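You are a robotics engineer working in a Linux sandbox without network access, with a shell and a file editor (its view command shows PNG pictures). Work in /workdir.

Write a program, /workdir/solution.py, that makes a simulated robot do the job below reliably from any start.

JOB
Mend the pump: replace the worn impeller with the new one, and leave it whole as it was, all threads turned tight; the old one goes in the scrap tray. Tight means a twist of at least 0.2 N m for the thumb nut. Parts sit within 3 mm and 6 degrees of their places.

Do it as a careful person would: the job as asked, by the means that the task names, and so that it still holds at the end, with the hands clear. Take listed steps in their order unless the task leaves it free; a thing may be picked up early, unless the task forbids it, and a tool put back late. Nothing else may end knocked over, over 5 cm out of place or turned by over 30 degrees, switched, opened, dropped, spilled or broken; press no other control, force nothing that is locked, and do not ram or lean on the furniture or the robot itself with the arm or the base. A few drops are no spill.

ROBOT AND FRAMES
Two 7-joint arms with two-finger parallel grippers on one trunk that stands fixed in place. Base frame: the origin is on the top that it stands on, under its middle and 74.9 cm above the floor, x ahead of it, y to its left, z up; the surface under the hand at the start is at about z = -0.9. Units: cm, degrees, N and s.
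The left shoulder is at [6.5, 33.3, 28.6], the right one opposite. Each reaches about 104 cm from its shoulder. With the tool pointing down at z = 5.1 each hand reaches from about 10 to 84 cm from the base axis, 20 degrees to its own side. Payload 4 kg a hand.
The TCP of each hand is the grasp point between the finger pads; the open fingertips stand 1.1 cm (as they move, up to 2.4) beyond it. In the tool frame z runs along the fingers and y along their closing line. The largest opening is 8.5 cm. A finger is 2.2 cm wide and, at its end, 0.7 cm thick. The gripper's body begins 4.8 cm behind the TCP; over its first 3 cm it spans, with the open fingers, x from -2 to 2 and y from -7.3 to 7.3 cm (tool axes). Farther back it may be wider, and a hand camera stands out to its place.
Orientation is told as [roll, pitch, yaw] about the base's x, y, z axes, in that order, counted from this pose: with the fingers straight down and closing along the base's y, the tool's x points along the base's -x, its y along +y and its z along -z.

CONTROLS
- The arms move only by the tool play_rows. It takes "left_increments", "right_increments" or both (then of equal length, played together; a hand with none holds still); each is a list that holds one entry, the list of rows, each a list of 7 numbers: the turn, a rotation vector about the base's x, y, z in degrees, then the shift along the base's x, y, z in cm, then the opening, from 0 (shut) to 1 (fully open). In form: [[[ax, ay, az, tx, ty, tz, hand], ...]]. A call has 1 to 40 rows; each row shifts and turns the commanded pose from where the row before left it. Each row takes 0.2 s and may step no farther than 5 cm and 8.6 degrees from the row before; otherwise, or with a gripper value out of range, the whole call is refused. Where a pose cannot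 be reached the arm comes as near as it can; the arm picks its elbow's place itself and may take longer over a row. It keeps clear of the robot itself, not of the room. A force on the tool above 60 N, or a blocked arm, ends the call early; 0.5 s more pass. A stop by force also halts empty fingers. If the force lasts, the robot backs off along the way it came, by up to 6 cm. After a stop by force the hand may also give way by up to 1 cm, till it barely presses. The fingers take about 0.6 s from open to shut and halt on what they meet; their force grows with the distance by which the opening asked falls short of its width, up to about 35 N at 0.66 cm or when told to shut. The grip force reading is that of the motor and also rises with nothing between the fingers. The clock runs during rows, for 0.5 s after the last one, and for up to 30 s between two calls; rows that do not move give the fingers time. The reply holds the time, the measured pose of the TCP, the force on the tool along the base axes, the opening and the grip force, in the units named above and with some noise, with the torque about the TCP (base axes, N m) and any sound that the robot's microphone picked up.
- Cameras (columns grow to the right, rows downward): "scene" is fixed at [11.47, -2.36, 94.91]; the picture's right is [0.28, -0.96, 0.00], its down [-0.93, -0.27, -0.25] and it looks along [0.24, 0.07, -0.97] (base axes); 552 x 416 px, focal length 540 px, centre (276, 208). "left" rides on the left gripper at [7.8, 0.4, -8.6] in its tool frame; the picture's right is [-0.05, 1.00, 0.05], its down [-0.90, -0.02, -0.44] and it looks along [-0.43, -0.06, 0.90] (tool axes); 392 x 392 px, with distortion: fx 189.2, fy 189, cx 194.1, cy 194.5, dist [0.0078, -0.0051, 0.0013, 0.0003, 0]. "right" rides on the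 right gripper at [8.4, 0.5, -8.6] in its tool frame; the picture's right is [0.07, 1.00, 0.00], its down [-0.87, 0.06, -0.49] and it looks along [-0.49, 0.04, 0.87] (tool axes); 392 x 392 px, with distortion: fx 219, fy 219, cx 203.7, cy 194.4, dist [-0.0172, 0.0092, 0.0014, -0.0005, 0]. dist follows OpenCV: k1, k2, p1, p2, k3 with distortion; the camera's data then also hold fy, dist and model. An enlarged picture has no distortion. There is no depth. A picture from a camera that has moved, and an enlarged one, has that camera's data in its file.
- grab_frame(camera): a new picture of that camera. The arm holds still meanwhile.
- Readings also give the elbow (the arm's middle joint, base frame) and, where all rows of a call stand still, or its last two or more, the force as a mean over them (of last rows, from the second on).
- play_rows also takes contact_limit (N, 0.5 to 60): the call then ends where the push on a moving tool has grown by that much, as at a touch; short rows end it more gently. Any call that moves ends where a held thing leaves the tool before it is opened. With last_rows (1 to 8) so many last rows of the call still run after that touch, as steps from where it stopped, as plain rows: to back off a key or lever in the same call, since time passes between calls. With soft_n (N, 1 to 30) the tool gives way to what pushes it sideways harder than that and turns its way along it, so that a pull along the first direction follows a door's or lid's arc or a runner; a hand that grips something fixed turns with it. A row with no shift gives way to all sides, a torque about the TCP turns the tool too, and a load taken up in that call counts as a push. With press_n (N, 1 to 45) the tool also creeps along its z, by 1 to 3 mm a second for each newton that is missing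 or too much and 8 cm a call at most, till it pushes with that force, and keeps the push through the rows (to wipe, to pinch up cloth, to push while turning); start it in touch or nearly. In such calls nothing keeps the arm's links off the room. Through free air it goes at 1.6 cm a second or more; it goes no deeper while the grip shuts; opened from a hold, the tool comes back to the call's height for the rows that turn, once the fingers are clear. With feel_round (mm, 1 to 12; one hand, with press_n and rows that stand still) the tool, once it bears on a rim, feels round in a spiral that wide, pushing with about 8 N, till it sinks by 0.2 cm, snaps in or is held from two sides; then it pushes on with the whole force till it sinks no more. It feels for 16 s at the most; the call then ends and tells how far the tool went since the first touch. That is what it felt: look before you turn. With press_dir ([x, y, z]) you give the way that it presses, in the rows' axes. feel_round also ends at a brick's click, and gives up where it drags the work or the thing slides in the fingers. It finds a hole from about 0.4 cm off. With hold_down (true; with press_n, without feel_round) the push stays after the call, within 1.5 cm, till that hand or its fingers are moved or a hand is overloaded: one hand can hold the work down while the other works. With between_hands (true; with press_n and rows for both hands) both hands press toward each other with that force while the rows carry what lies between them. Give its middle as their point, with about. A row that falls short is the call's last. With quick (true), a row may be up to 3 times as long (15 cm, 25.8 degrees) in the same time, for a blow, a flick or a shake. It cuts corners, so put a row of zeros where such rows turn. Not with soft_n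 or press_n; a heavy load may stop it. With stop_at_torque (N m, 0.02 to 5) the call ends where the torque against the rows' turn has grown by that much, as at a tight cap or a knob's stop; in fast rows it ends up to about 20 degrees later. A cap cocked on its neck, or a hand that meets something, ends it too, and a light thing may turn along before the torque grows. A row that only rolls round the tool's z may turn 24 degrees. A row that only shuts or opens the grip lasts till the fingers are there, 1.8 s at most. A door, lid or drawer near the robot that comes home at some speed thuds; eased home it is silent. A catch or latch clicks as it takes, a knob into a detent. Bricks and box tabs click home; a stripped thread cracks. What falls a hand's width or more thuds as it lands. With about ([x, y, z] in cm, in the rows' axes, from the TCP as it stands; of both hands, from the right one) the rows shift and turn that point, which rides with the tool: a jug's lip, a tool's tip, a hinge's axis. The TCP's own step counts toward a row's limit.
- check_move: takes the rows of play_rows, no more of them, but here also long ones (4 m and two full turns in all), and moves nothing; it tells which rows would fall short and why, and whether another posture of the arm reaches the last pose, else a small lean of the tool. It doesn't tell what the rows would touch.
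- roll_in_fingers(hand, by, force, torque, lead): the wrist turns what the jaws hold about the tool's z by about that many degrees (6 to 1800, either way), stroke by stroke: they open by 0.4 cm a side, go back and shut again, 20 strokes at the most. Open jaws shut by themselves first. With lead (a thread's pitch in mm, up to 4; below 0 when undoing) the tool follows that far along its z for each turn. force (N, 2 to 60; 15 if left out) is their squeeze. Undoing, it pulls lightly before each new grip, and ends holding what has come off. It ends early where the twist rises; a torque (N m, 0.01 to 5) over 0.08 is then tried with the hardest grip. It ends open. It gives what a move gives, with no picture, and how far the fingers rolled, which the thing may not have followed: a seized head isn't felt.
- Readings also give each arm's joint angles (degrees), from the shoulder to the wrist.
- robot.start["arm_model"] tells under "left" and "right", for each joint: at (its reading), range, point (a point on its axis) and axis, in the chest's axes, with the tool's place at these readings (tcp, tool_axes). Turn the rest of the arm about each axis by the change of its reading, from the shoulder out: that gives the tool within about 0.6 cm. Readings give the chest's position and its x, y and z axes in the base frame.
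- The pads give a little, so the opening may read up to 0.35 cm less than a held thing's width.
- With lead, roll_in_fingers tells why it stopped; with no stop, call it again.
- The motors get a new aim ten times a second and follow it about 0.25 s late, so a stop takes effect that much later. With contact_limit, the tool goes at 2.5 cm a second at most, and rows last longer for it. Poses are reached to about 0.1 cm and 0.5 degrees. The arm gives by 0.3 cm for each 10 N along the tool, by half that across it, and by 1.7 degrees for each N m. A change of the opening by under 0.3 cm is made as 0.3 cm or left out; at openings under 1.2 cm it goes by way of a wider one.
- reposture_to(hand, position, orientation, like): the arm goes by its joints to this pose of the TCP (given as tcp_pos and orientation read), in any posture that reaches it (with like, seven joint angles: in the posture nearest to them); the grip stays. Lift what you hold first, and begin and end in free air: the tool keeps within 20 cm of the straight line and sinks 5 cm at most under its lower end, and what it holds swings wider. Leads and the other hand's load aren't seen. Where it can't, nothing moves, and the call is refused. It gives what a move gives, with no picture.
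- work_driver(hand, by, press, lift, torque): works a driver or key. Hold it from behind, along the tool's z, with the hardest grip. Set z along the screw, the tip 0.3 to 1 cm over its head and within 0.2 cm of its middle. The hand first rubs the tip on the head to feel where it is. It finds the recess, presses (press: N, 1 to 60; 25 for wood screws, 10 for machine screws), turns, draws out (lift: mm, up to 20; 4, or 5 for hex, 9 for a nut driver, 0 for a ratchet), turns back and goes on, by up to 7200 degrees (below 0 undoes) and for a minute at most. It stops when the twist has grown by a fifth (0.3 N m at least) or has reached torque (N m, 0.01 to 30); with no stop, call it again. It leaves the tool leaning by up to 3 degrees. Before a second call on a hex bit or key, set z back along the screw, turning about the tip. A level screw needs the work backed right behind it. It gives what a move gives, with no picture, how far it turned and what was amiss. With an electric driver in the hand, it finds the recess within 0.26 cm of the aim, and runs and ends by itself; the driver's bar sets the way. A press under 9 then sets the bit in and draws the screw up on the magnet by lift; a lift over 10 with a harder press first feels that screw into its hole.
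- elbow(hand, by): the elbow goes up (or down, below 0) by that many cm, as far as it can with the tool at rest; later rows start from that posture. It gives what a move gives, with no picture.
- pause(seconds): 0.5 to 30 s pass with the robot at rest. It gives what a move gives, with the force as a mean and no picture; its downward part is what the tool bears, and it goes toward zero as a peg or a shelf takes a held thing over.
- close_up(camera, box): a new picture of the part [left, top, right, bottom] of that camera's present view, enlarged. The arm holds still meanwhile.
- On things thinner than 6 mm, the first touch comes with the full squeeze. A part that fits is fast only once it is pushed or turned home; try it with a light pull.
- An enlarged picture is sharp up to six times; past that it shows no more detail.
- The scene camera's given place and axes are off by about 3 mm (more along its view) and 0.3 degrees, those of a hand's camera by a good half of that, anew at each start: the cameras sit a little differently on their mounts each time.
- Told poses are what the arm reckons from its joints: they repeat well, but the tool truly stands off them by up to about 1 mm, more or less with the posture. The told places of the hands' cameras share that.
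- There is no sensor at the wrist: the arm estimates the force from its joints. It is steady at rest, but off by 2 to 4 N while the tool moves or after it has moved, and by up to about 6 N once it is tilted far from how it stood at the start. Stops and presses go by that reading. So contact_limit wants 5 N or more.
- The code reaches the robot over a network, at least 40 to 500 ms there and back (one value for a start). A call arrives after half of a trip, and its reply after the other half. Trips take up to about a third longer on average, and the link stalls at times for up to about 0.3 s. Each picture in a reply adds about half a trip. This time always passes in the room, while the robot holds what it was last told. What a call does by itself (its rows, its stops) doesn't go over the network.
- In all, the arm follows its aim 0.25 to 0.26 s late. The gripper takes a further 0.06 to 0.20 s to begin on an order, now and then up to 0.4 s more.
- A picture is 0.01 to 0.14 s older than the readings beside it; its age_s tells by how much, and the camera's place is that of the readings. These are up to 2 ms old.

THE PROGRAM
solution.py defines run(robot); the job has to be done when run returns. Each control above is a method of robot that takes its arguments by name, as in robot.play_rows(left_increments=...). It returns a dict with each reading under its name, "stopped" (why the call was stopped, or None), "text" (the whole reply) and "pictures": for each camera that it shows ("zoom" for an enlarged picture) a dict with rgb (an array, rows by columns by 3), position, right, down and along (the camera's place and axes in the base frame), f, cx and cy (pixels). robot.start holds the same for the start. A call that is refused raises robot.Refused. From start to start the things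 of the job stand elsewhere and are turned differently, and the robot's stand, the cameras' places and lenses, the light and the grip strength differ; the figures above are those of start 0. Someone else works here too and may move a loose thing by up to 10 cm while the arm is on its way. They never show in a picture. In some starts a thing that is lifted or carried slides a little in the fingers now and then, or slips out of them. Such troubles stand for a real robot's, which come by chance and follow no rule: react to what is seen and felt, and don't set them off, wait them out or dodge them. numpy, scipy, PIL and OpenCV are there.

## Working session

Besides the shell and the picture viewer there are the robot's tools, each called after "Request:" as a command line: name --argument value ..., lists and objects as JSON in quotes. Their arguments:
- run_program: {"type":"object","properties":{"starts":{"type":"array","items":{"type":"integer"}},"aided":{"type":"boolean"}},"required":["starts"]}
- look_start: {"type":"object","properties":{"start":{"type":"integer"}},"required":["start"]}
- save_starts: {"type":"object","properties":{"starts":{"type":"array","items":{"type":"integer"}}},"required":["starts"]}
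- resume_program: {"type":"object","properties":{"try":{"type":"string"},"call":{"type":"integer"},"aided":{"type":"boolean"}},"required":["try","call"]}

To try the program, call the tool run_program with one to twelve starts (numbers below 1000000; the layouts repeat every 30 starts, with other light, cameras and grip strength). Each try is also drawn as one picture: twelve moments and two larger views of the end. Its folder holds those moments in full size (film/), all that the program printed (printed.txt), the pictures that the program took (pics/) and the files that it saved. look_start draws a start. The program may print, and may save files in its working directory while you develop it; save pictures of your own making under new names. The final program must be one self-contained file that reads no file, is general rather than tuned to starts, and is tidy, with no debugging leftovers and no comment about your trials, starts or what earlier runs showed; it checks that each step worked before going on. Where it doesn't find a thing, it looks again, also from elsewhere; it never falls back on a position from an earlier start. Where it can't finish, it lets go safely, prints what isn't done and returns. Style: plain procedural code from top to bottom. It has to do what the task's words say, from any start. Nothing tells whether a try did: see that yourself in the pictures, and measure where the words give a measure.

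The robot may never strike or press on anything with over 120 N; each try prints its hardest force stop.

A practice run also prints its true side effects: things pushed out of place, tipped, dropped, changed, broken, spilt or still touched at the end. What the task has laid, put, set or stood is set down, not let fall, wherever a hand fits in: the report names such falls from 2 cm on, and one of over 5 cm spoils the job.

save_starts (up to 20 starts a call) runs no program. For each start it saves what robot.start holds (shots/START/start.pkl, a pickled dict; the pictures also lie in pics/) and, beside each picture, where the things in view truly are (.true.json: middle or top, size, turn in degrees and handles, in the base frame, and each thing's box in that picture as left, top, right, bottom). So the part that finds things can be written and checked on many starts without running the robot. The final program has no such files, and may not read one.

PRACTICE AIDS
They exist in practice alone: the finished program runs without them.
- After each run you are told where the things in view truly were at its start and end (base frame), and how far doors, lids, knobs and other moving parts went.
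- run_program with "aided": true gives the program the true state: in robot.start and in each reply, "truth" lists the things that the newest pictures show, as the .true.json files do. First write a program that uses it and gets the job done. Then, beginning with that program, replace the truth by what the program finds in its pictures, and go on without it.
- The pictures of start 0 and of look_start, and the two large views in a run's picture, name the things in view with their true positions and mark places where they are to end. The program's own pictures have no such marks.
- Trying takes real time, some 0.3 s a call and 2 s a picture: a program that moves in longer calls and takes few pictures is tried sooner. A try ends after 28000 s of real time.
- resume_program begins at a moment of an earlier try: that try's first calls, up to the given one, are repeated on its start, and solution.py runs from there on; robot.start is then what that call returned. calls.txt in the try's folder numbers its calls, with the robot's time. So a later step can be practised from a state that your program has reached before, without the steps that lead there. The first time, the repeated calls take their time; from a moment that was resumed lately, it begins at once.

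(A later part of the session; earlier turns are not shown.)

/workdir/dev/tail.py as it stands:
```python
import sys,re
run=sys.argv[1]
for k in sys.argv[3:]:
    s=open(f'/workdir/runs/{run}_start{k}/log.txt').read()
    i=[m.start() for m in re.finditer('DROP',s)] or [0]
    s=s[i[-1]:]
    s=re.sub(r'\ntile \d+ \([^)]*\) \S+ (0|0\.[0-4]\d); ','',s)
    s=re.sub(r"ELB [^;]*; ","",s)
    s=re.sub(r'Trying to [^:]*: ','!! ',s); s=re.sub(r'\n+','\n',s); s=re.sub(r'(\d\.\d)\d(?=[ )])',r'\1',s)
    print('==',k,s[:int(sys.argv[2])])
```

Request:
run_program --starts '[181,183,184,187,189,192,194,195,197,199,207,208]'

```text
start 181: the program ran to its end; ended at 3206 s after 1923 calls; force stops 3, the hardest at 72 N; side effects: none; picture: runs/035_start181/film.png
truly, at the start (base frame, cm): impeller middle [6.6, 14.9, 0.7], turned 154.0 degrees; inlet ring middle [20.1, 3.9, 8.5], turned -60.0 degrees; pump cover middle [20.1, 3.9, 11.2], turned -60.0 degrees; thumb nut middle [16.9, 9.4, 9.6], turned -147.0 degrees; thumb nut middle [23.4, -1.7, 9.7], turned 120.0 degrees; scrap top [21.2, -18.8, 0.0], turned -47.0 degrees; leaflet middle [45.5, 9.9, 12.0], turned -73.0 degrees; hair mousse can middle [33.7, 42.4, 9.0], turned 18.0 degrees; scrap tray middle [21.2, -18.8, 1.0], turned -47.0 degrees
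truly, at the end (base frame, cm): impeller middle [20.1, 3.9, 7.5], turned -60.0 degrees; inlet ring middle [20.1, 3.9, 8.5], turned -33.0 degrees; pump cover middle [20.1, 3.8, 11.2], turned -60.0 degrees; retaining cap middle [20.1, 3.9, 9.5], turned -34.0 degrees; thumb nut middle [16.9, 9.4, 9.6], turned 53.0 degrees; thumb nut middle [23.4, -1.7, 9.6], turned -39.0 degrees; worn impeller middle [21.4, -18.4, 1.1], turned -120.0 degrees; scrap top [21.2, -18.8, 0.0], turned -47.0 degrees; scrap tray middle [21.2, -18.8, 1.0], turned -47.0 degrees; hair mousse can middle [33.7, 42.4, 9.0], turned 18.0 degrees; leaflet middle [45.6, 9.9, 12.0], turned -74.0 degrees; silk wash bottle middle [34.2, -42.3, 11.0], turned -126.0 degrees
Trying to take off the first nut: the part slipped out of the fingers.
Trying to take off the first nut: the left arm was stopped on its way: out of reach.
Trying to take off the first nut: the fingers didn't get the first nut.
Trying to take off the cap: the part slipped out of the fingers.
Trying to take off the worn impeller: the part slipped out of the fingers.
Trying to fit the new impeller: the part slipped out of the fingers.
LEANT 1325 the left wrist leant on something, up to 26 N
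LEANT 1374 the left wrist leant on something, up to 58 N
Trying to fit the new impeller: the left arm was stopped on its way: stopped in row 9 (left hand): the arm was blocked; the comman
LEANT 1375 the left wrist leant on something, up to 20 N
LEANT 1376 the left wrist leant on something, up to 33 N
LEANT 1377 the left wrist leant on something, up to 4 N
Trying to fit the new impeller: the left arm was stopped on its way: stopped in row 17 (left hand): the force on the tool passed i
Trying to fit the ring: the part slipped out of the fingers.
Trying to fit the cover: the part slipped out of the fingers.
Trying to fit the cover: the left arm fell short.
Trying to fit the cover: the left arm was stopped on its way: stopped in row 4 (left hand): the force on the tool passed its limit
Trying to fit the cover: the left arm fell short.
Trying to fit the cover: the left arm fell short.
Trying to fit the second nut: the part slipped out of the fingers.
The pump is mended.

start 183: the program ran to its end; ended at 1805 s after 1068 calls; force stops 0; side effects: none; picture: runs/035_start183/film.png
truly, at the start (base frame, cm): impeller middle [42.4, 23.5, 0.3], turned 102.0 degrees; inlet ring middle [34.5, 12.5, 8.6], turned -88.0 degrees; pump cover middle [34.5, 12.5, 11.5], turned -88.0 degrees; retaining cap middle [34.5, 12.5, 9.6], turned -88.0 degrees; thumb nut middle [34.3, 19.4, 9.8], turned -88.0 degrees; thumb nut middle [34.7, 5.6, 9.8], turned -88.0 degrees; worn impeller middle [34.5, 12.5, 7.5], turned -88.0 degrees; scrap top [37.1, -7.4, -0.5], turned -179.0 degrees; scrap tray middle [37.1, -7.4, 0.6], turned -179.0 degrees; laundry detergent middle [68.2, 54.1, 13.4], turned 13.0 degrees; leaflet middle [67.2, 11.3, 11.8], turned -82.0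 degrees
truly, at the end (base frame, cm): impeller middle [34.5, 12.5, 7.5], turned -147.0 degrees; inlet ring middle [34.5, 12.5, 8.6], turned -88.0 degrees; pump cover middle [34.4, 12.5, 11.5], turned -88.0 degrees; thumb nut middle [34.3, 19.4, 9.8], turned -162.0 degrees; thumb nut middle [34.7, 5.6, 9.8], turned 154.0 degrees; worn impeller middle [37.0, -7.5, 0.7], turned -60.0 degrees; scrap top [37.1, -7.4, -0.5], turned -179.0 degrees; scrap tray middle [37.1, -7.4, 0.6], turned -179.0 degrees; leaflet middle [67.2, 11.3, 11.8], turned -82.0 degrees
Trying to take off the first nut: the part slipped out of the fingers.
Trying to take off the second nut: the second nut didn't come to rest on the table.
Trying to back off: the part slipped out of the fingers.
Trying to take off the worn impeller: the part slipped out of the fingers.
Trying to fit the cap: the fingers didn't get the cap.
The pump is mended.

start 184: the program ran to its end; ended at 1258 s after 791 calls; force stops 0; side effects: none; picture: runs/035_start184/film.png
truly, at the start (base frame, cm): impeller middle [49.4, -6.9, 0.7], turned 96.0 degrees; inlet ring middle [56.7, 9.2, 9.2], turned 13.0 degrees; pump cover middle [56.7, 9.2, 12.1], turned 13.0 degrees; thumb nut middle [50.0, 7.7, 10.4], turned 13.0 degrees; thumb nut middle [63.5, 10.7, 10.5], turned -179.0 degrees; scrap top [71.4, 12.2, -0.1], turned 0.0 degrees; leaflet middle [41.6, 30.6, 12.3], turned 33.0 degrees
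truly, at the end (base frame, cm): impeller middle [56.8, 9.2, 8.1], turned 133.0 degrees; inlet ring middle [39.0, 6.9, 0.6], turned -69.0 degrees; pump cover middle [23.0, -4.1, 2.6], turned -1.0 degrees; retaining cap middle [50.7, -1.5, 0.3], turned 141.0 degrees; thumb nut middle [31.1, 0.9, 0.3], turned 17.0 degrees; thumb nut middle [38.2, -3.1, 0.3], turned 94.0 degrees; worn impeller middle [71.1, 11.9, 1.1], turned 0.0 degrees; scrap top [71.5, 12.1, -0.1], turned 0.0 degrees; scrap tray middle [71.5, 12.1, 0.9], turned 0.0 degrees; leaflet middle [41.6, 30.6, 12.3], turned 33.0 degrees; washing powder box middle [91.5, -11.6, 11.3], turned 5.0 degrees
Trying to take off the cover: the part slipped out of the fingers.
Trying to take off the ring: the part slipped out of the fingers.
Trying to take off the cap: the part slipped out of the fingers.
Trying to fit the new impeller: the new impeller doesn't go in.
Trying to back off: the part slipped out of the fingers.
Trying to fit the new impeller: the new impeller didn't sit fast in its place.
Trying to fit the new impeller: the new impeller doesn't go in.
Trying to fit the cap: the part slipped out of the fingers.
Trying to fit the cap: the part slipped out of the fingers.
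Trying to fit the cap: there is no room for the cap.
Trying to fit the cap: there is no room for the cap.
Trying to fit the cap: there is no room for the cap.
Trying to fit the cap: there is no room for the cap.
Trying to fit the cap: there is no room for the cap.
Trying to fit the cap: there is no room for the cap.
Trying to fit the cap: there is no room for the cap.
Trying to fit the cap: there is no room for the cap.
Not done: fit the cap; fit the ring; fit the cover; fit the second nut; fit the first nut; see the worn impeller in the tray.
Trying to set the part down: there is no room for the cap.

start 187: the program ran to its end; ended at 1529 s after 923 calls; force stops 0; side effects: none; picture: runs/035_start187/film.png
truly, at the start (base frame, cm): impeller middle [37.2, 15.5, 0.9], turned -141.0 degrees; inlet ring middle [29.0, 5.4, 9.4], turned -100.0 degrees; pump cover middle [29.0, 5.4, 12.3], turned -100.0 degrees; retaining cap middle [29.0, 5.4, 10.4], turned -100.0 degrees; thumb nut middle [30.2, 12.2, 10.6], turned -151.0 degrees; thumb nut middle [27.8, -1.5, 10.7], turned 114.0 degrees; worn impeller middle [29.0, 5.4, 8.3], turned -100.0 degrees; scrap top [35.4, -14.0, 0.1], turned -165.0 degrees; leaflet middle [60.4, 1.7, 13.2], turned -99.0 degrees; laundry detergent middle [42.2, 46.8, 14.0], turned 14.0 degrees; scrap tray middle [35.4, -14.0, 1.1], turned -165.0 degrees
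truly, at the end (base frame, cm): impeller middle [29.0, 5.4, 8.3], turned 81.0 degrees; inlet ring middle [29.0, 5.3, 9.4], turned -100.0 degrees; pump cover middle [29.0, 5.3, 12.3], turned -100.0 degrees; retaining cap middle [29.0, 5.4, 10.4], turned -96.0 degrees; thumb nut middle [30.2, 12.2, 10.5], turned -136.0 degrees; thumb nut middle [27.8, -1.5, 10.5], turned -55.0 degrees; worn impeller middle [35.3, -14.2, 1.3], turned -60.0 degrees; scrap top [35.4, -14.0, 0.1], turned -165.0 degrees; scrap tray middle [35.4, -14.0, 1.1], turned -165.0 degrees; laundry detergent middle [42.2, 46.8, 14.0], turned 14.0 degrees; leaflet middle [60.4, 1.7, 13.2], turned -99.0 degrees
Trying to fit the new impeller: the part slipped out of the fingers.
Trying to fit the second nut: the part slipped out of the fingers.
The pump is mended.

start 189: the program ran to its end; ended at 10704 s after 6572 calls; force stops 0; side effects: none; picture: runs/035_start189/film.png
truly, at the start (base frame, cm): impeller middle [24.0, 20.0, 1.1], turned 73.0 degrees; inlet ring middle [32.7, 10.6, 9.3], turned -78.0 degrees; pump cover middle [32.7, 10.6, 12.2], turned -78.0 degrees; thumb nut middle [31.2, 17.3, 10.5], turned 27.0 degrees; thumb nut middle [34.1, 4.0, 10.5], turned 52.0 degrees; scrap top [40.2, -5.2, 0.2], turned -93.0 degrees; scrap tray middle [40.2, -5.2, 1.3], turned -93.0 degrees; leaflet middle [60.1, 9.7, 13.4], turned -78.0 degrees; silk wash bottle middle [34.5, 42.3, 11.3], turned 51.0 degrees
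truly, at the end (base frame, cm): impeller middle [24.0, 20.0, 1.1], turned 73.0 degrees; inlet ring middle [32.6, 10.6, 9.3], turned -77.0 degrees; pump cover middle [32.6, 10.6, 12.2], turned -77.0 degrees; thumb nut middle [39.4, 3.2, 0.7], turned 167.0 degrees; thumb nut middle [21.9, -3.9, 0.7], turned -136.0 degrees; scrap top [40.1, -5.1, 0.2], turned -93.0 degrees; silk wash bottle middle [34.5, 42.3, 11.3], turned 51.0 degrees
Trying to take off the second nut: the part slipped out of the fingers.
Trying to take off the second nut: the second nut isn't found.
Trying to take off the second nut: the fingers met something on their way to the second nut.
Trying to take off the second nut: the second nut isn't found.
Trying to take off the second nut: the second nut isn't found.
Trying to take off the second nut: the second nut isn't found.
Trying to take off the second nut: the second nut isn't found.
Trying to take off the second nut: the second nut isn't found.
Trying to take off the second nut: the second nut isn't found.
Trying to take off the second nut: the second nut isn't found.
Not done: take off the second nut; take off the cover; take off the ring; take off the cap; take off the worn impeller; fit the ne

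start 192: the program ran to its end; ended at 1732 s after 925 calls; force stops 0; side effects: silk wash bottle tipped; silk wash bottle was pushed out of place; wr impeller worn was dropped, not set down; picture: runs/035_start192/film.png
truly, at the start (base frame, cm): impeller middle [14.1, 20.8, 1.1], turned 133.0 degrees; inlet ring middle [25.7, 2.6, 9.3], turned -82.0 degrees; pump cover middle [25.7, 2.5, 12.1], turned -82.0 degrees; retaining cap middle [25.7, 2.6, 10.3], turned -82.0 degrees; thumb nut middle [24.8, 9.2, 10.5], turned 176.0 degrees; thumb nut middle [26.6, -4.1, 10.4], turned -82.0 degrees; worn impeller middle [25.7, 2.6, 8.2], turned -82.0 degrees; scrap top [23.3, -13.5, 0.3], turned 166.0 degrees; silk wash bottle middle [36.1, 19.0, 11.3], turned -68.0 degrees; leaflet middle [58.5, -4.7, 12.2], turned -63.0 degrees; scrap tray middle [23.3, -13.5, 1.5], turned 166.0 degrees
truly, at the end (base frame, cm): impeller middle [14.1, 20.8, 1.1], turned 133.0 degrees; pump cover middle [34.0, 50.0, 2.9], turned -60.0 degrees; retaining cap middle [34.0, 15.0, 0.7], turned 0.0 degrees; thumb nut middle [49.1, 37.9, 0.7], turned 108.0 degrees; thumb nut middle [40.7, 32.1, 0.7], turned 96.0 degrees; worn impeller middle [22.8, -4.7, 1.4], turned -47.0 degrees; scrap top [23.2, -13.3, 0.3], turned 165.0 degrees; scrap tray middle [23.2, -13.3, 1.5], turned 165.0 degrees; leaflet middle [58.5, -4.7, 12.2], turned -63.0 degrees; washing powder box middle [34.0, -43.7, 11.6], turned -63.0 degrees
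Trying to take off the first nut: the part slipped out of the fingers.
Trying to take off the second nut: the second nut didn't come to rest on the table.
Trying to take off the second nut: the second nut didn't come to rest on the table.
Trying to take off the ring: the part slipped out of the fingers.
Trying to take off the worn impeller: the part slipped out of the fingers.
Trying to take off the worn impeller: the fingers met something on their way to the worn impeller.
Trying to take off the worn impeller: the fingers met something on their way to the worn impeller.
Trying to take off the worn impeller: the fingers met something on their way to the worn impeller.
Trying to take off the worn impeller: the fingers met something on their way to the worn impeller.
Trying to take off the worn impeller: the fingers met something on their way to the worn impeller.
Trying to take off the worn impeller: the right arm was stopped on its way: out of reach.
Trying to take off the worn impeller: the worn impeller isn't where it was.
Trying to take off the worn impeller: the fingers met something on their way to the worn impeller.
Trying to take off the worn impeller: the fingers met something on their way to the worn impeller.
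Not done: take off the worn impeller; fit the new impeller; fit the cap; fit the ring; fit the cover; fit the second nut; fit the

start 194: the program ran to its end; ended at 2993 s after 1659 calls; force stops 0; side effects: none; picture: runs/035_start194/film.png
truly, at the start (base frame, cm): impeller middle [13.0, 17.8, 0.8], turned -12.0 degrees; inlet ring middle [24.5, 1.2, 9.5], turned -98.0 degrees; pump cover middle [24.5, 1.2, 12.5], turned -98.0 degrees; thumb nut middle [25.5, 8.3, 10.7], turned -98.0 degrees; thumb nut middle [23.5, -5.9, 10.7], turned 131.0 degrees; scrap top [13.3, -20.3, 0.0], turned -80.0 degrees; leaflet middle [48.4, -4.0, 12.5], turned -107.0 degrees; washing powder box middle [55.3, 37.4, 11.3], turned -126.0 degrees
truly, at the end (base frame, cm): impeller middle [24.6, 1.2, 8.4], turned 22.0 degrees; inlet ring middle [24.6, 1.2, 9.5], turned -114.0 degrees; pump cover middle [24.5, 1.1, 12.5], turned -98.0 degrees; retaining cap middle [24.5, 1.2, 10.6], turned 9.0 degrees; thumb nut middle [25.5, 8.3, 10.7], turned -11.0 degrees; thumb nut middle [23.5, -5.9, 10.7], turned 62.0 degrees; worn impeller middle [13.2, -20.5, 1.2], turned -32.0 degrees; scrap top [13.3, -20.3, 0.0], turned -80.0 degrees; scrap tray middle [13.3, -20.3, 1.2], turned -80.0 degrees; leaflet middle [48.4, -4.1, 12.5], turned -107.0 degrees; washing powder box middle [55.3, 37.4, 11.3], turned -126.0 degrees
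Trying to take off the second nut: the part slipped out of the fingers.
Trying to take off the worn impeller: the part slipped out of the fingers.
Trying to fit the new impeller: the part slipped out of the fingers.
Trying to fit the cap: the part slipped out of the fingers.
Trying to fit the cap: the part slipped out of the fingers.
Trying to fit the cap: the left arm fell short.
Trying to fit the ring: the part slipped out of the fingers.
Trying to fit the second nut: the left arm finds no way.
The pump is mended.

start 195: the program ran to its end; ended at 3916 s after 2560 calls; force stops 0; side effects: wr impeller worn was dropped, not set down; picture: runs/035_start195/film.png
truly, at the start (base frame, cm): impeller middle [23.7, 22.3, 1.1], turned 139.0 degrees; inlet ring middle [31.5, 8.5, 9.5], turned -95.0 degrees; pump cover middle [31.5, 8.5, 12.5], turned -95.0 degrees; thumb nut middle [32.2, 15.5, 10.7], turned -95.0 degrees; thumb nut middle [30.9, 1.6, 10.7], turned -95.0 degrees; scrap top [31.3, -7.8, 0.2], turned -33.0 degrees; scrap tray middle [31.3, -7.8, 1.4], turned -33.0 degrees; leaflet middle [60.9, 15.9, 14.0], turned -85.0 degrees
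truly, at the end (base frame, cm): impeller middle [31.6, 8.5, 8.5], turned 79.0 degrees; inlet ring middle [53.0, -32.9, 0.9], turned -150.0 degrees; pump cover middle [39.1, -31.0, 3.0], turned -120.0 degrees; retaining cap middle [33.3, 10.5, 8.4], turned -31.0 degrees; thumb nut middle [59.8, -23.9, 0.6], turned 87.0 degrees; thumb nut middle [48.0, -18.8, 0.6], turned -112.0 degrees; worn impeller middle [31.2, -7.8, 1.5], turned -120.0 degrees; scrap top [31.3, -7.8, 0.2], turned -33.0 degrees; leaflet middle [60.9, 15.9, 14.0], turned -85.0 degrees; scrap tray middle [31.3, -7.8, 1.4], turned -33.0 degrees
Trying to take off the second nut: the part slipped out of the fingers.
Trying to take off the second nut: the second nut isn't where it was.
Trying to take off the cap: the part slipped out of the fingers.
Trying to take off the worn impeller: the part slipped out of the fingers.
Trying to fit the new impeller: the part slipped out of the fingers.
Trying to fit the cap: the part slipped out of the fingers.
Trying to fit the cap: the fingers met something on their way to the cap.
Trying to fit the cap: the fingers met something on their way to the cap.
Trying to fit the cap: the fingers didn't get the cap.
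Trying to fit the cap: the fingers met something on their way to the cap.
Trying to fit the cap: the fingers met something on their way to the cap.
Trying to fit the cap: the fingers met something on their way to the cap.
Trying to fit the cap: the fingers met something on their way to the cap.
Trying to fit the cap: the left arm finds no way.
Trying to fit the cap: the cap isn't where it was.
Not done: fit the cap; fit the ring; fit the cover; fit the second nut; fit the first nut; see the worn impeller in the tray.

start 197: the program ran to its end; ended at 691 s after 428 calls; force stops 0; side effects: none; picture: runs/035_start197/film.png
truly, at the start (base frame, cm): impeller middle [25.3, -3.9, 0.9], turned -35.0 degrees; inlet ring middle [35.3, -0.4, 9.0], turned -95.0 degrees; pump cover middle [35.3, -0.4, 11.9], turned -95.0 degrees; thumb nut middle [35.9, 6.2, 10.3], turned 6.0 degrees; thumb nut middle [34.7, -7.1, 10.1], turned -95.0 degrees; scrap top [36.9, -28.2, 0.1], turned -119.0 degrees; travel wash tube middle [43.7, 20.3, 6.7], turned -152.0 degrees; scrap tray middle [36.9, -28.2, 1.3], turned -119.0 degrees; leaflet middle [65.7, -7.0, 12.7], turned -89.0 degrees; small spray bottle middle [66.7, 29.6, 10.9], turned -107.0 degrees
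truly, at the end (base frame, cm): impeller middle [25.3, -3.9, 0.9], turned -35.0 degrees; inlet ring middle [28.1, -14.1, 0.7], turned -90.0 degrees; pump cover middle [28.1, 19.1, 2.7], turned -90.0 degrees; retaining cap middle [6.3, 2.1, 0.5], turned -84.0 degrees; thumb nut middle [44.0, -14.0, 0.5], turned -83.0 degrees; thumb nut middle [22.1, 7.0, 0.5], turned -6.0 degrees; worn impeller middle [35.3, -0.4, 8.0], turned -95.0 degrees; scrap top [36.9, -28.2, 0.1], turned -119.0 degrees; travel wash tube middle [43.7, 20.3, 6.7], turned -152.0 degrees
Trying to take off the second nut: the part slipped out of the fingers.
Trying to take off the cap: the part slipped out of the fingers.
Trying to take off the cap: the left arm finds no way.
Trying to take off the cap: there is no room for the cap.
Trying to take off the cap: there is no room for the cap.
Trying to take off the cap: there is no room for the cap.
Trying to take off the cap: there is no room for the cap.
Trying to take off the cap: there is no room for the cap.
Trying to take off the cap: there is no room for the cap.
Trying to take off the cap: there is no room for the cap.
Trying to take off the cap: there is no room for the cap.
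Not done: take off the cap; take off the worn impeller; fit the new impeller; fit the cap; fit the ring; fit the cover; fit the se
Trying to set the part down: there is no room for the cap.
Trying to get the hands clear: the right arm was stopped on its way: out of reach.

start 199: the program ran to its end; ended at 2292 s after 1146 calls; force stops 0; side effects: none; picture: runs/035_start199/film.png
truly, at the start (base frame, cm): impeller middle [26.9, 24.7, 1.0], turned 148.0 degrees; inlet ring middle [30.5, -2.7, 9.4], turned -80.0 degrees; pump cover middle [30.5, -2.7, 12.4], turned -80.0 degrees; retaining cap middle [30.5, -2.7, 10.5], turned -80.0 degrees; thumb nut middle [29.3, 4.1, 10.6], turned -80.0 degrees; thumb nut middle [31.6, -9.5, 10.6], turned -80.0 degrees; worn impeller middle [30.5, -2.7, 8.3], turned -80.0 degrees; scrap top [41.2, -21.0, 0.2], turned 45.0 degrees; bathroom spray middle [62.0, 34.1, 13.3], turned 107.0 degrees; leaflet middle [61.0, -5.9, 14.0], turned -74.0 degrees; scrap tray middle [41.2, -21.0, 1.3], turned 45.0 degrees
truly, at the end (base frame, cm): impeller middle [30.5, -2.8, 8.3], turned 100.0 degrees; inlet ring middle [30.4, -2.7, 9.4], turned -81.0 degrees; pump cover middle [30.5, -2.8, 12.4], turned -80.0 degrees; retaining cap middle [30.5, -2.7, 10.5], turned -84.0 degrees; thumb nut middle [29.3, 4.1, 10.6], turned -100.0 degrees; thumb nut middle [31.6, -9.5, 10.6], turned -98.0 degrees; worn impeller middle [41.6, -21.0, 1.4], turned 30.0 degrees; scrap top [41.2, -21.0, 0.2], turned 45.0 degrees; scrap tray middle [41.2, -21.0, 1.3], turned 45.0 degrees; leaflet middle [61.0, -5.9, 14.0], turned -74.0 degrees; bathroom spray middle [62.0, 34.1, 13.3], turned 107.0 degrees
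Trying to take off the second nut: the part slipped out of the fingers.
Trying to take off the second nut: the fingers didn't get the second nut.
Trying to take off the second nut: the part slipped out of the fingers.
Trying to take off the second nut: the part slipped out of the fingers.
Trying to take off the cover: the part slipped out of the fingers.
Trying to fit the cap: the part slipped out of the fingers.
The pump is mended.

start 207: the program ran to its end; ended at 3315 s after 2143 calls; force stops 0; side effects: none; picture: runs/035_start207/film.png
truly, at the start (base frame, cm): impeller middle [44.9, 1.7, 0.9], turned 150.0 degrees; inlet ring middle [61.7, 5.4, 9.1], turned 3.0 degrees; pump cover middle [61.7, 5.4, 12.0], turned 3.0 degrees; thumb nut middle [54.9, 5.0, 10.2], turned 3.0 degrees; thumb nut middle [68.5, 5.8, 10.3], turned -27.0 degrees; scrap top [96.0, -4.3, 0.1], turned 4.0 degrees; leaflet middle [58.9, 30.6, 12.4], turned 7.0 degrees
truly, at the end (base frame, cm): impeller middle [61.7, 5.4, 8.1], turned -176.0 degrees; inlet ring middle [61.7, 5.4, 9.1], turned -131.0 degrees; pump cover middle [61.7, 5.4, 12.0], turned 3.0 degrees; thumb nut middle [54.9, 5.0, 10.2], turned 32.0 degrees; thumb nut middle [68.5, 5.8, 10.2], turned 44.0 degrees; worn impeller middle [97.2, -3.5, 1.3], turned -55.0 degrees; scrap top [96.2, -4.2, 0.1], turned 4.0 degrees; bathroom spray middle [91.9, 17.5, 13.2], turned -48.0 degrees; leaflet middle [58.9, 30.6, 12.4], turned 7.0 degrees; scrap tray middle [96.2, -4.2, 1.2], turned 4.0 degrees
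Trying to take off the first nut: the part slipped out of the fingers.
Trying to take off the ring: the part slipped out of the fingers.
Trying to take off the cap: the cap doesn't come off.
Trying to take off the cap: the part slipped out of the fingers.
Trying to take off the worn impeller: the part slipped out of the fingers.
Trying to take off the worn impeller: the fingers didn't get the worn impeller.
Trying to fit the ring: the part slipped out of the fingers.
Trying to fit the ring: the ring isn't where it was.
The pump is mended.

start 208: the program ran to its end; ended at 1321 s after 821 calls; force stops 0; side effects: wr impeller worn was dropped, not set down; picture: runs/035_start208/film.png
truly, at the start (base frame, cm): impeller middle [63.7, -4.6, 0.3], turned 98.0 degrees; inlet ring middle [47.5, -5.6, 8.1], turned 167.0 degrees; pump cover middle [47.5, -5.6, 10.9], turned 167.0 degrees; thumb nut middle [53.7, -7.0, 9.2], turned 167.0 degrees; thumb nut middle [41.2, -4.2, 9.3], turned 119.0 degrees; scrap top [16.7, 7.4, -0.4], turned 138.0 degrees; leaflet middle [42.2, -30.7, 13.3], turned -175.0 degrees
truly, at the end (base frame, cm): impeller middle [47.5, -5.6, 7.1], turned 167.0 degrees; inlet ring middle [43.9, 23.9, 0.2], turned -180.0 degrees; pump cover middle [38.0, 11.9, 2.1], turned -180.0 degrees; retaining cap middle [50.2, 11.0, 0.1], turned 44.0 degrees; thumb nut middle [53.9, 11.0, 0.0], turned 42.0 degrees; thumb nut middle [26.0, -6.0, 0.0], turned 86.0 degrees; worn impeller middle [16.5, 7.0, 0.8], turned -120.0 degrees; scrap top [16.7, 7.4, -0.4], turned 138.0 degrees; leaflet middle [42.2, -30.7, 13.3], turned -175.0 degrees; scrap tray middle [16.7, 7.4, 0.8], turned 138.0 degrees
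Trying to take off the second nut: the part slipped out of the fingers.
LEANT 491 the right upper arm leant on something, up to 53 N
Trying to take off the second nut: the right arm was stopped on its way: stopped in row 8 (right hand): the arm was blocked (upper
Trying to take off the worn impeller: the part slipped out of the fingers.
Trying to fit the new impeller: the part slipped out of the fingers.
Trying to fit the new impeller: the new impeller didn't sit fast in its place.
Trying to fit the cap: the part slipped out of the fingers.
Trying to fit the cap: the left arm was stopped on its way: out of reach.
Trying to fit the cap: there is no room for the cap.
Trying to fit the cap: there is no room for the cap.
Trying to fit the cap: there is no room for the cap.
Trying to fit the cap: there is no room for the cap.
Trying to fit the cap: there is no room for the cap.
Trying to fit the cap: there is no room for the cap.
Trying to fit the cap: there is no room for the cap.
Trying to fit the cap: there is no room for the cap.
Not done: fit the cap; fit the ring; fit the cover; fit the second nut; fit the first nut; see the worn impeller in the tray.
Trying to set the part down: there is no room for the cap.
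Trying to get the hands clear: the left arm was stopped on its way: out of reach.
```

```bash
cd /workdir; wc -l src/*.py; python3 dev/tail.py 035 1500 184 197 208
```

```text
  146 src/a_head.py
  210 src/b_vision.py
  254 src/c_motion.py
  320 src/d_map.py
  294 src/e_look.py
  575 src/f_job.py
 1799 total
== 184 DROP cap [56.  8. 16.] 986
!! the part slipped out of the fingers.
tile 0 (49.3 14.6 10.1) 53.4 0.81; near (50.8 13.5 9.4) 90.7 0; 
tile 7 (44.5 18.9 0.3) 178.1 1.49; near (44.5 18.9 0.3) 178.7 1.25; found astray (44.5 18.9 1.1); 
cap > table right (32.4) 128.0 t 1122; look astray (0.0 0.0) 0.77; learn (0.0 0.0 -0.0) 1.0 0.84; !! the part slipped out of the fingers.
tile 0 (40.7 -0.6 0.4) 174.5 1.27; near (40.8 -0.6 0.3) 178.6 1.21; found astray (40.8 -0.5 1.1); 
cap > table right (27.1) 142.0 t 1189; look astray (0.0 0.0) 0.72; learn (0.1 0.0 0.0) 0.9 0.62; !! there is no room for the cap.
!! there is no room for the cap.
!! there is no room for the cap.
!! there is no room for the cap.
!! there is no room for the cap.
!! there is no room for the cap.
!! there is no room for the cap.
!! there is no room for the cap.
Not done: fit the cap; fit the ring; fit the cover; fit the second nut; fit the first nut; see the worn impeller in the tray.
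!! there is no room for the cap.

== 197 DROP cap [24.  1. 15.] 568
!! the part slipped out of the fingers.
tile 0 (20.2 1.0 0.5) 177.9 1.46; near (20.2 1.0 0.4) 178.6 1.27; found astray (20.2 1.0 1.3); 
cap > table left (33.0) 128.0 t 610; NOWAY 16 left hand would fall short: row 12, 14, 15 (row 12: the arm would meet the other arm; short by 0.2 cm and 6.0 degrees; no clear posture reaches the la (60.0 22.0 -10.0 109.0 5.0 48.0 15.0) (18.0 -4.9 6.0); NOWAY 15 left hand would fall short: row 13, 14 (row 13: the arm would meet the other arm; short by 0.8 cm and 4.0 degrees; no clear posture reaches the last p (60.0 22.0 -10.0 109.0 5.0 48.0 15.0) (18.0 -4.9 6.0); NOWAY 15 left hand would fall short: row 13, 14 (row 13: the arm would meet the other arm; short by 0.3 cm and 4.0 degrees; no clear posture reaches the last p (60.0 22.0 -10.0 109.0 5.0 48.0 15.0) (18.0 -4.9 6.0); !! the left arm finds no way.
cap > table right (33.7) 142.0 t 627; look astray (0.0 0.0) 0.66; learn (0.1 -0.0 0.0) 0.9 0.76; !! there is no room for the cap.
!! there is no room for the cap.
!! there is no room for the cap.
!! there is no room for the cap.
!! there is no room for the cap.
!! there is no room for the cap.
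!! there is no room for the cap.
!! there is no room for the cap.
Not done: take off the cap; take off the worn impeller; fit the new impeller; fit the cap; fit the ring; fit the cover; fit the second nut; fit the first nut; see the worn impeller in the tray.
!! there is no room for the cap.
SHORT right t690 1/8 at [18 14 14.] l
== 208 DROP cap [45. -4. 15.] 1082
!! the part slipped out of the fingers.
tile 0 (45.9 -4.0 7.4) 147.9 1.19; near (45.9 -4.0 7.3) 146.0 1.14; found astray (45.5 -4.1 8.0); 
cap > table left (54.3) 146.0 t 1126; look astray (-0.0 0.0) 0.64; rests 0.03; 
tile 0 (60.8 6.8 -0.0) 179.1 1.38; near (60.7 6.8 -0.0) 179.2 1.27; found astray (60.7 6.8 0.7); 
cap > table left (22.7) 128.0 t 1207; look astray (0.0 0.1) 0.91; learn (-0.1 -0.0 -0.0) 1.0 0.87; hold (0.0 -0.0 0.0) 0.8 | (-0.3 0.0 0.4) 19.0 0.9 SLID; 
SHORT left t1252 0/2 at [53 15  6.] lean[33 33.] yaw135 goal [53 15  5.] lean[40 40.] yaw135 q[  35   80   31   30  169 -117 -152.] other[ 30 -29  43.] | left hand out of reach, approached as far as the arm can: row 2 (row 2: joint 6 at its end (1 is at the shoulder); short by 0.2 cm and 3.0 degrees) left joints allow a turn about the tool's z of: [330.0, -20.0] hardest press of base, trunk or arm so far: 48 N stops so far: 1 | left hand would fall short: row 1 (row 1: joint 5, 6 at its end (1 is at the shoulder); short by 0.6 cm and 10.0 degrees; no clear posture reaches the last pose from here; it does with the tool turned by [-7.0, -23.0, -18.0] degrees about the base axes)
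!! the left arm was stopped on its way: out of reach.
!! there is no room for the cap.
!! there is no room for the cap.
!! there is no room for the cap.
!! there is no room for the cap.
!! there is no room for the cap.
!! there is no room for the cap.
!! there is no room for the cap.
!! there is no room for the 
```

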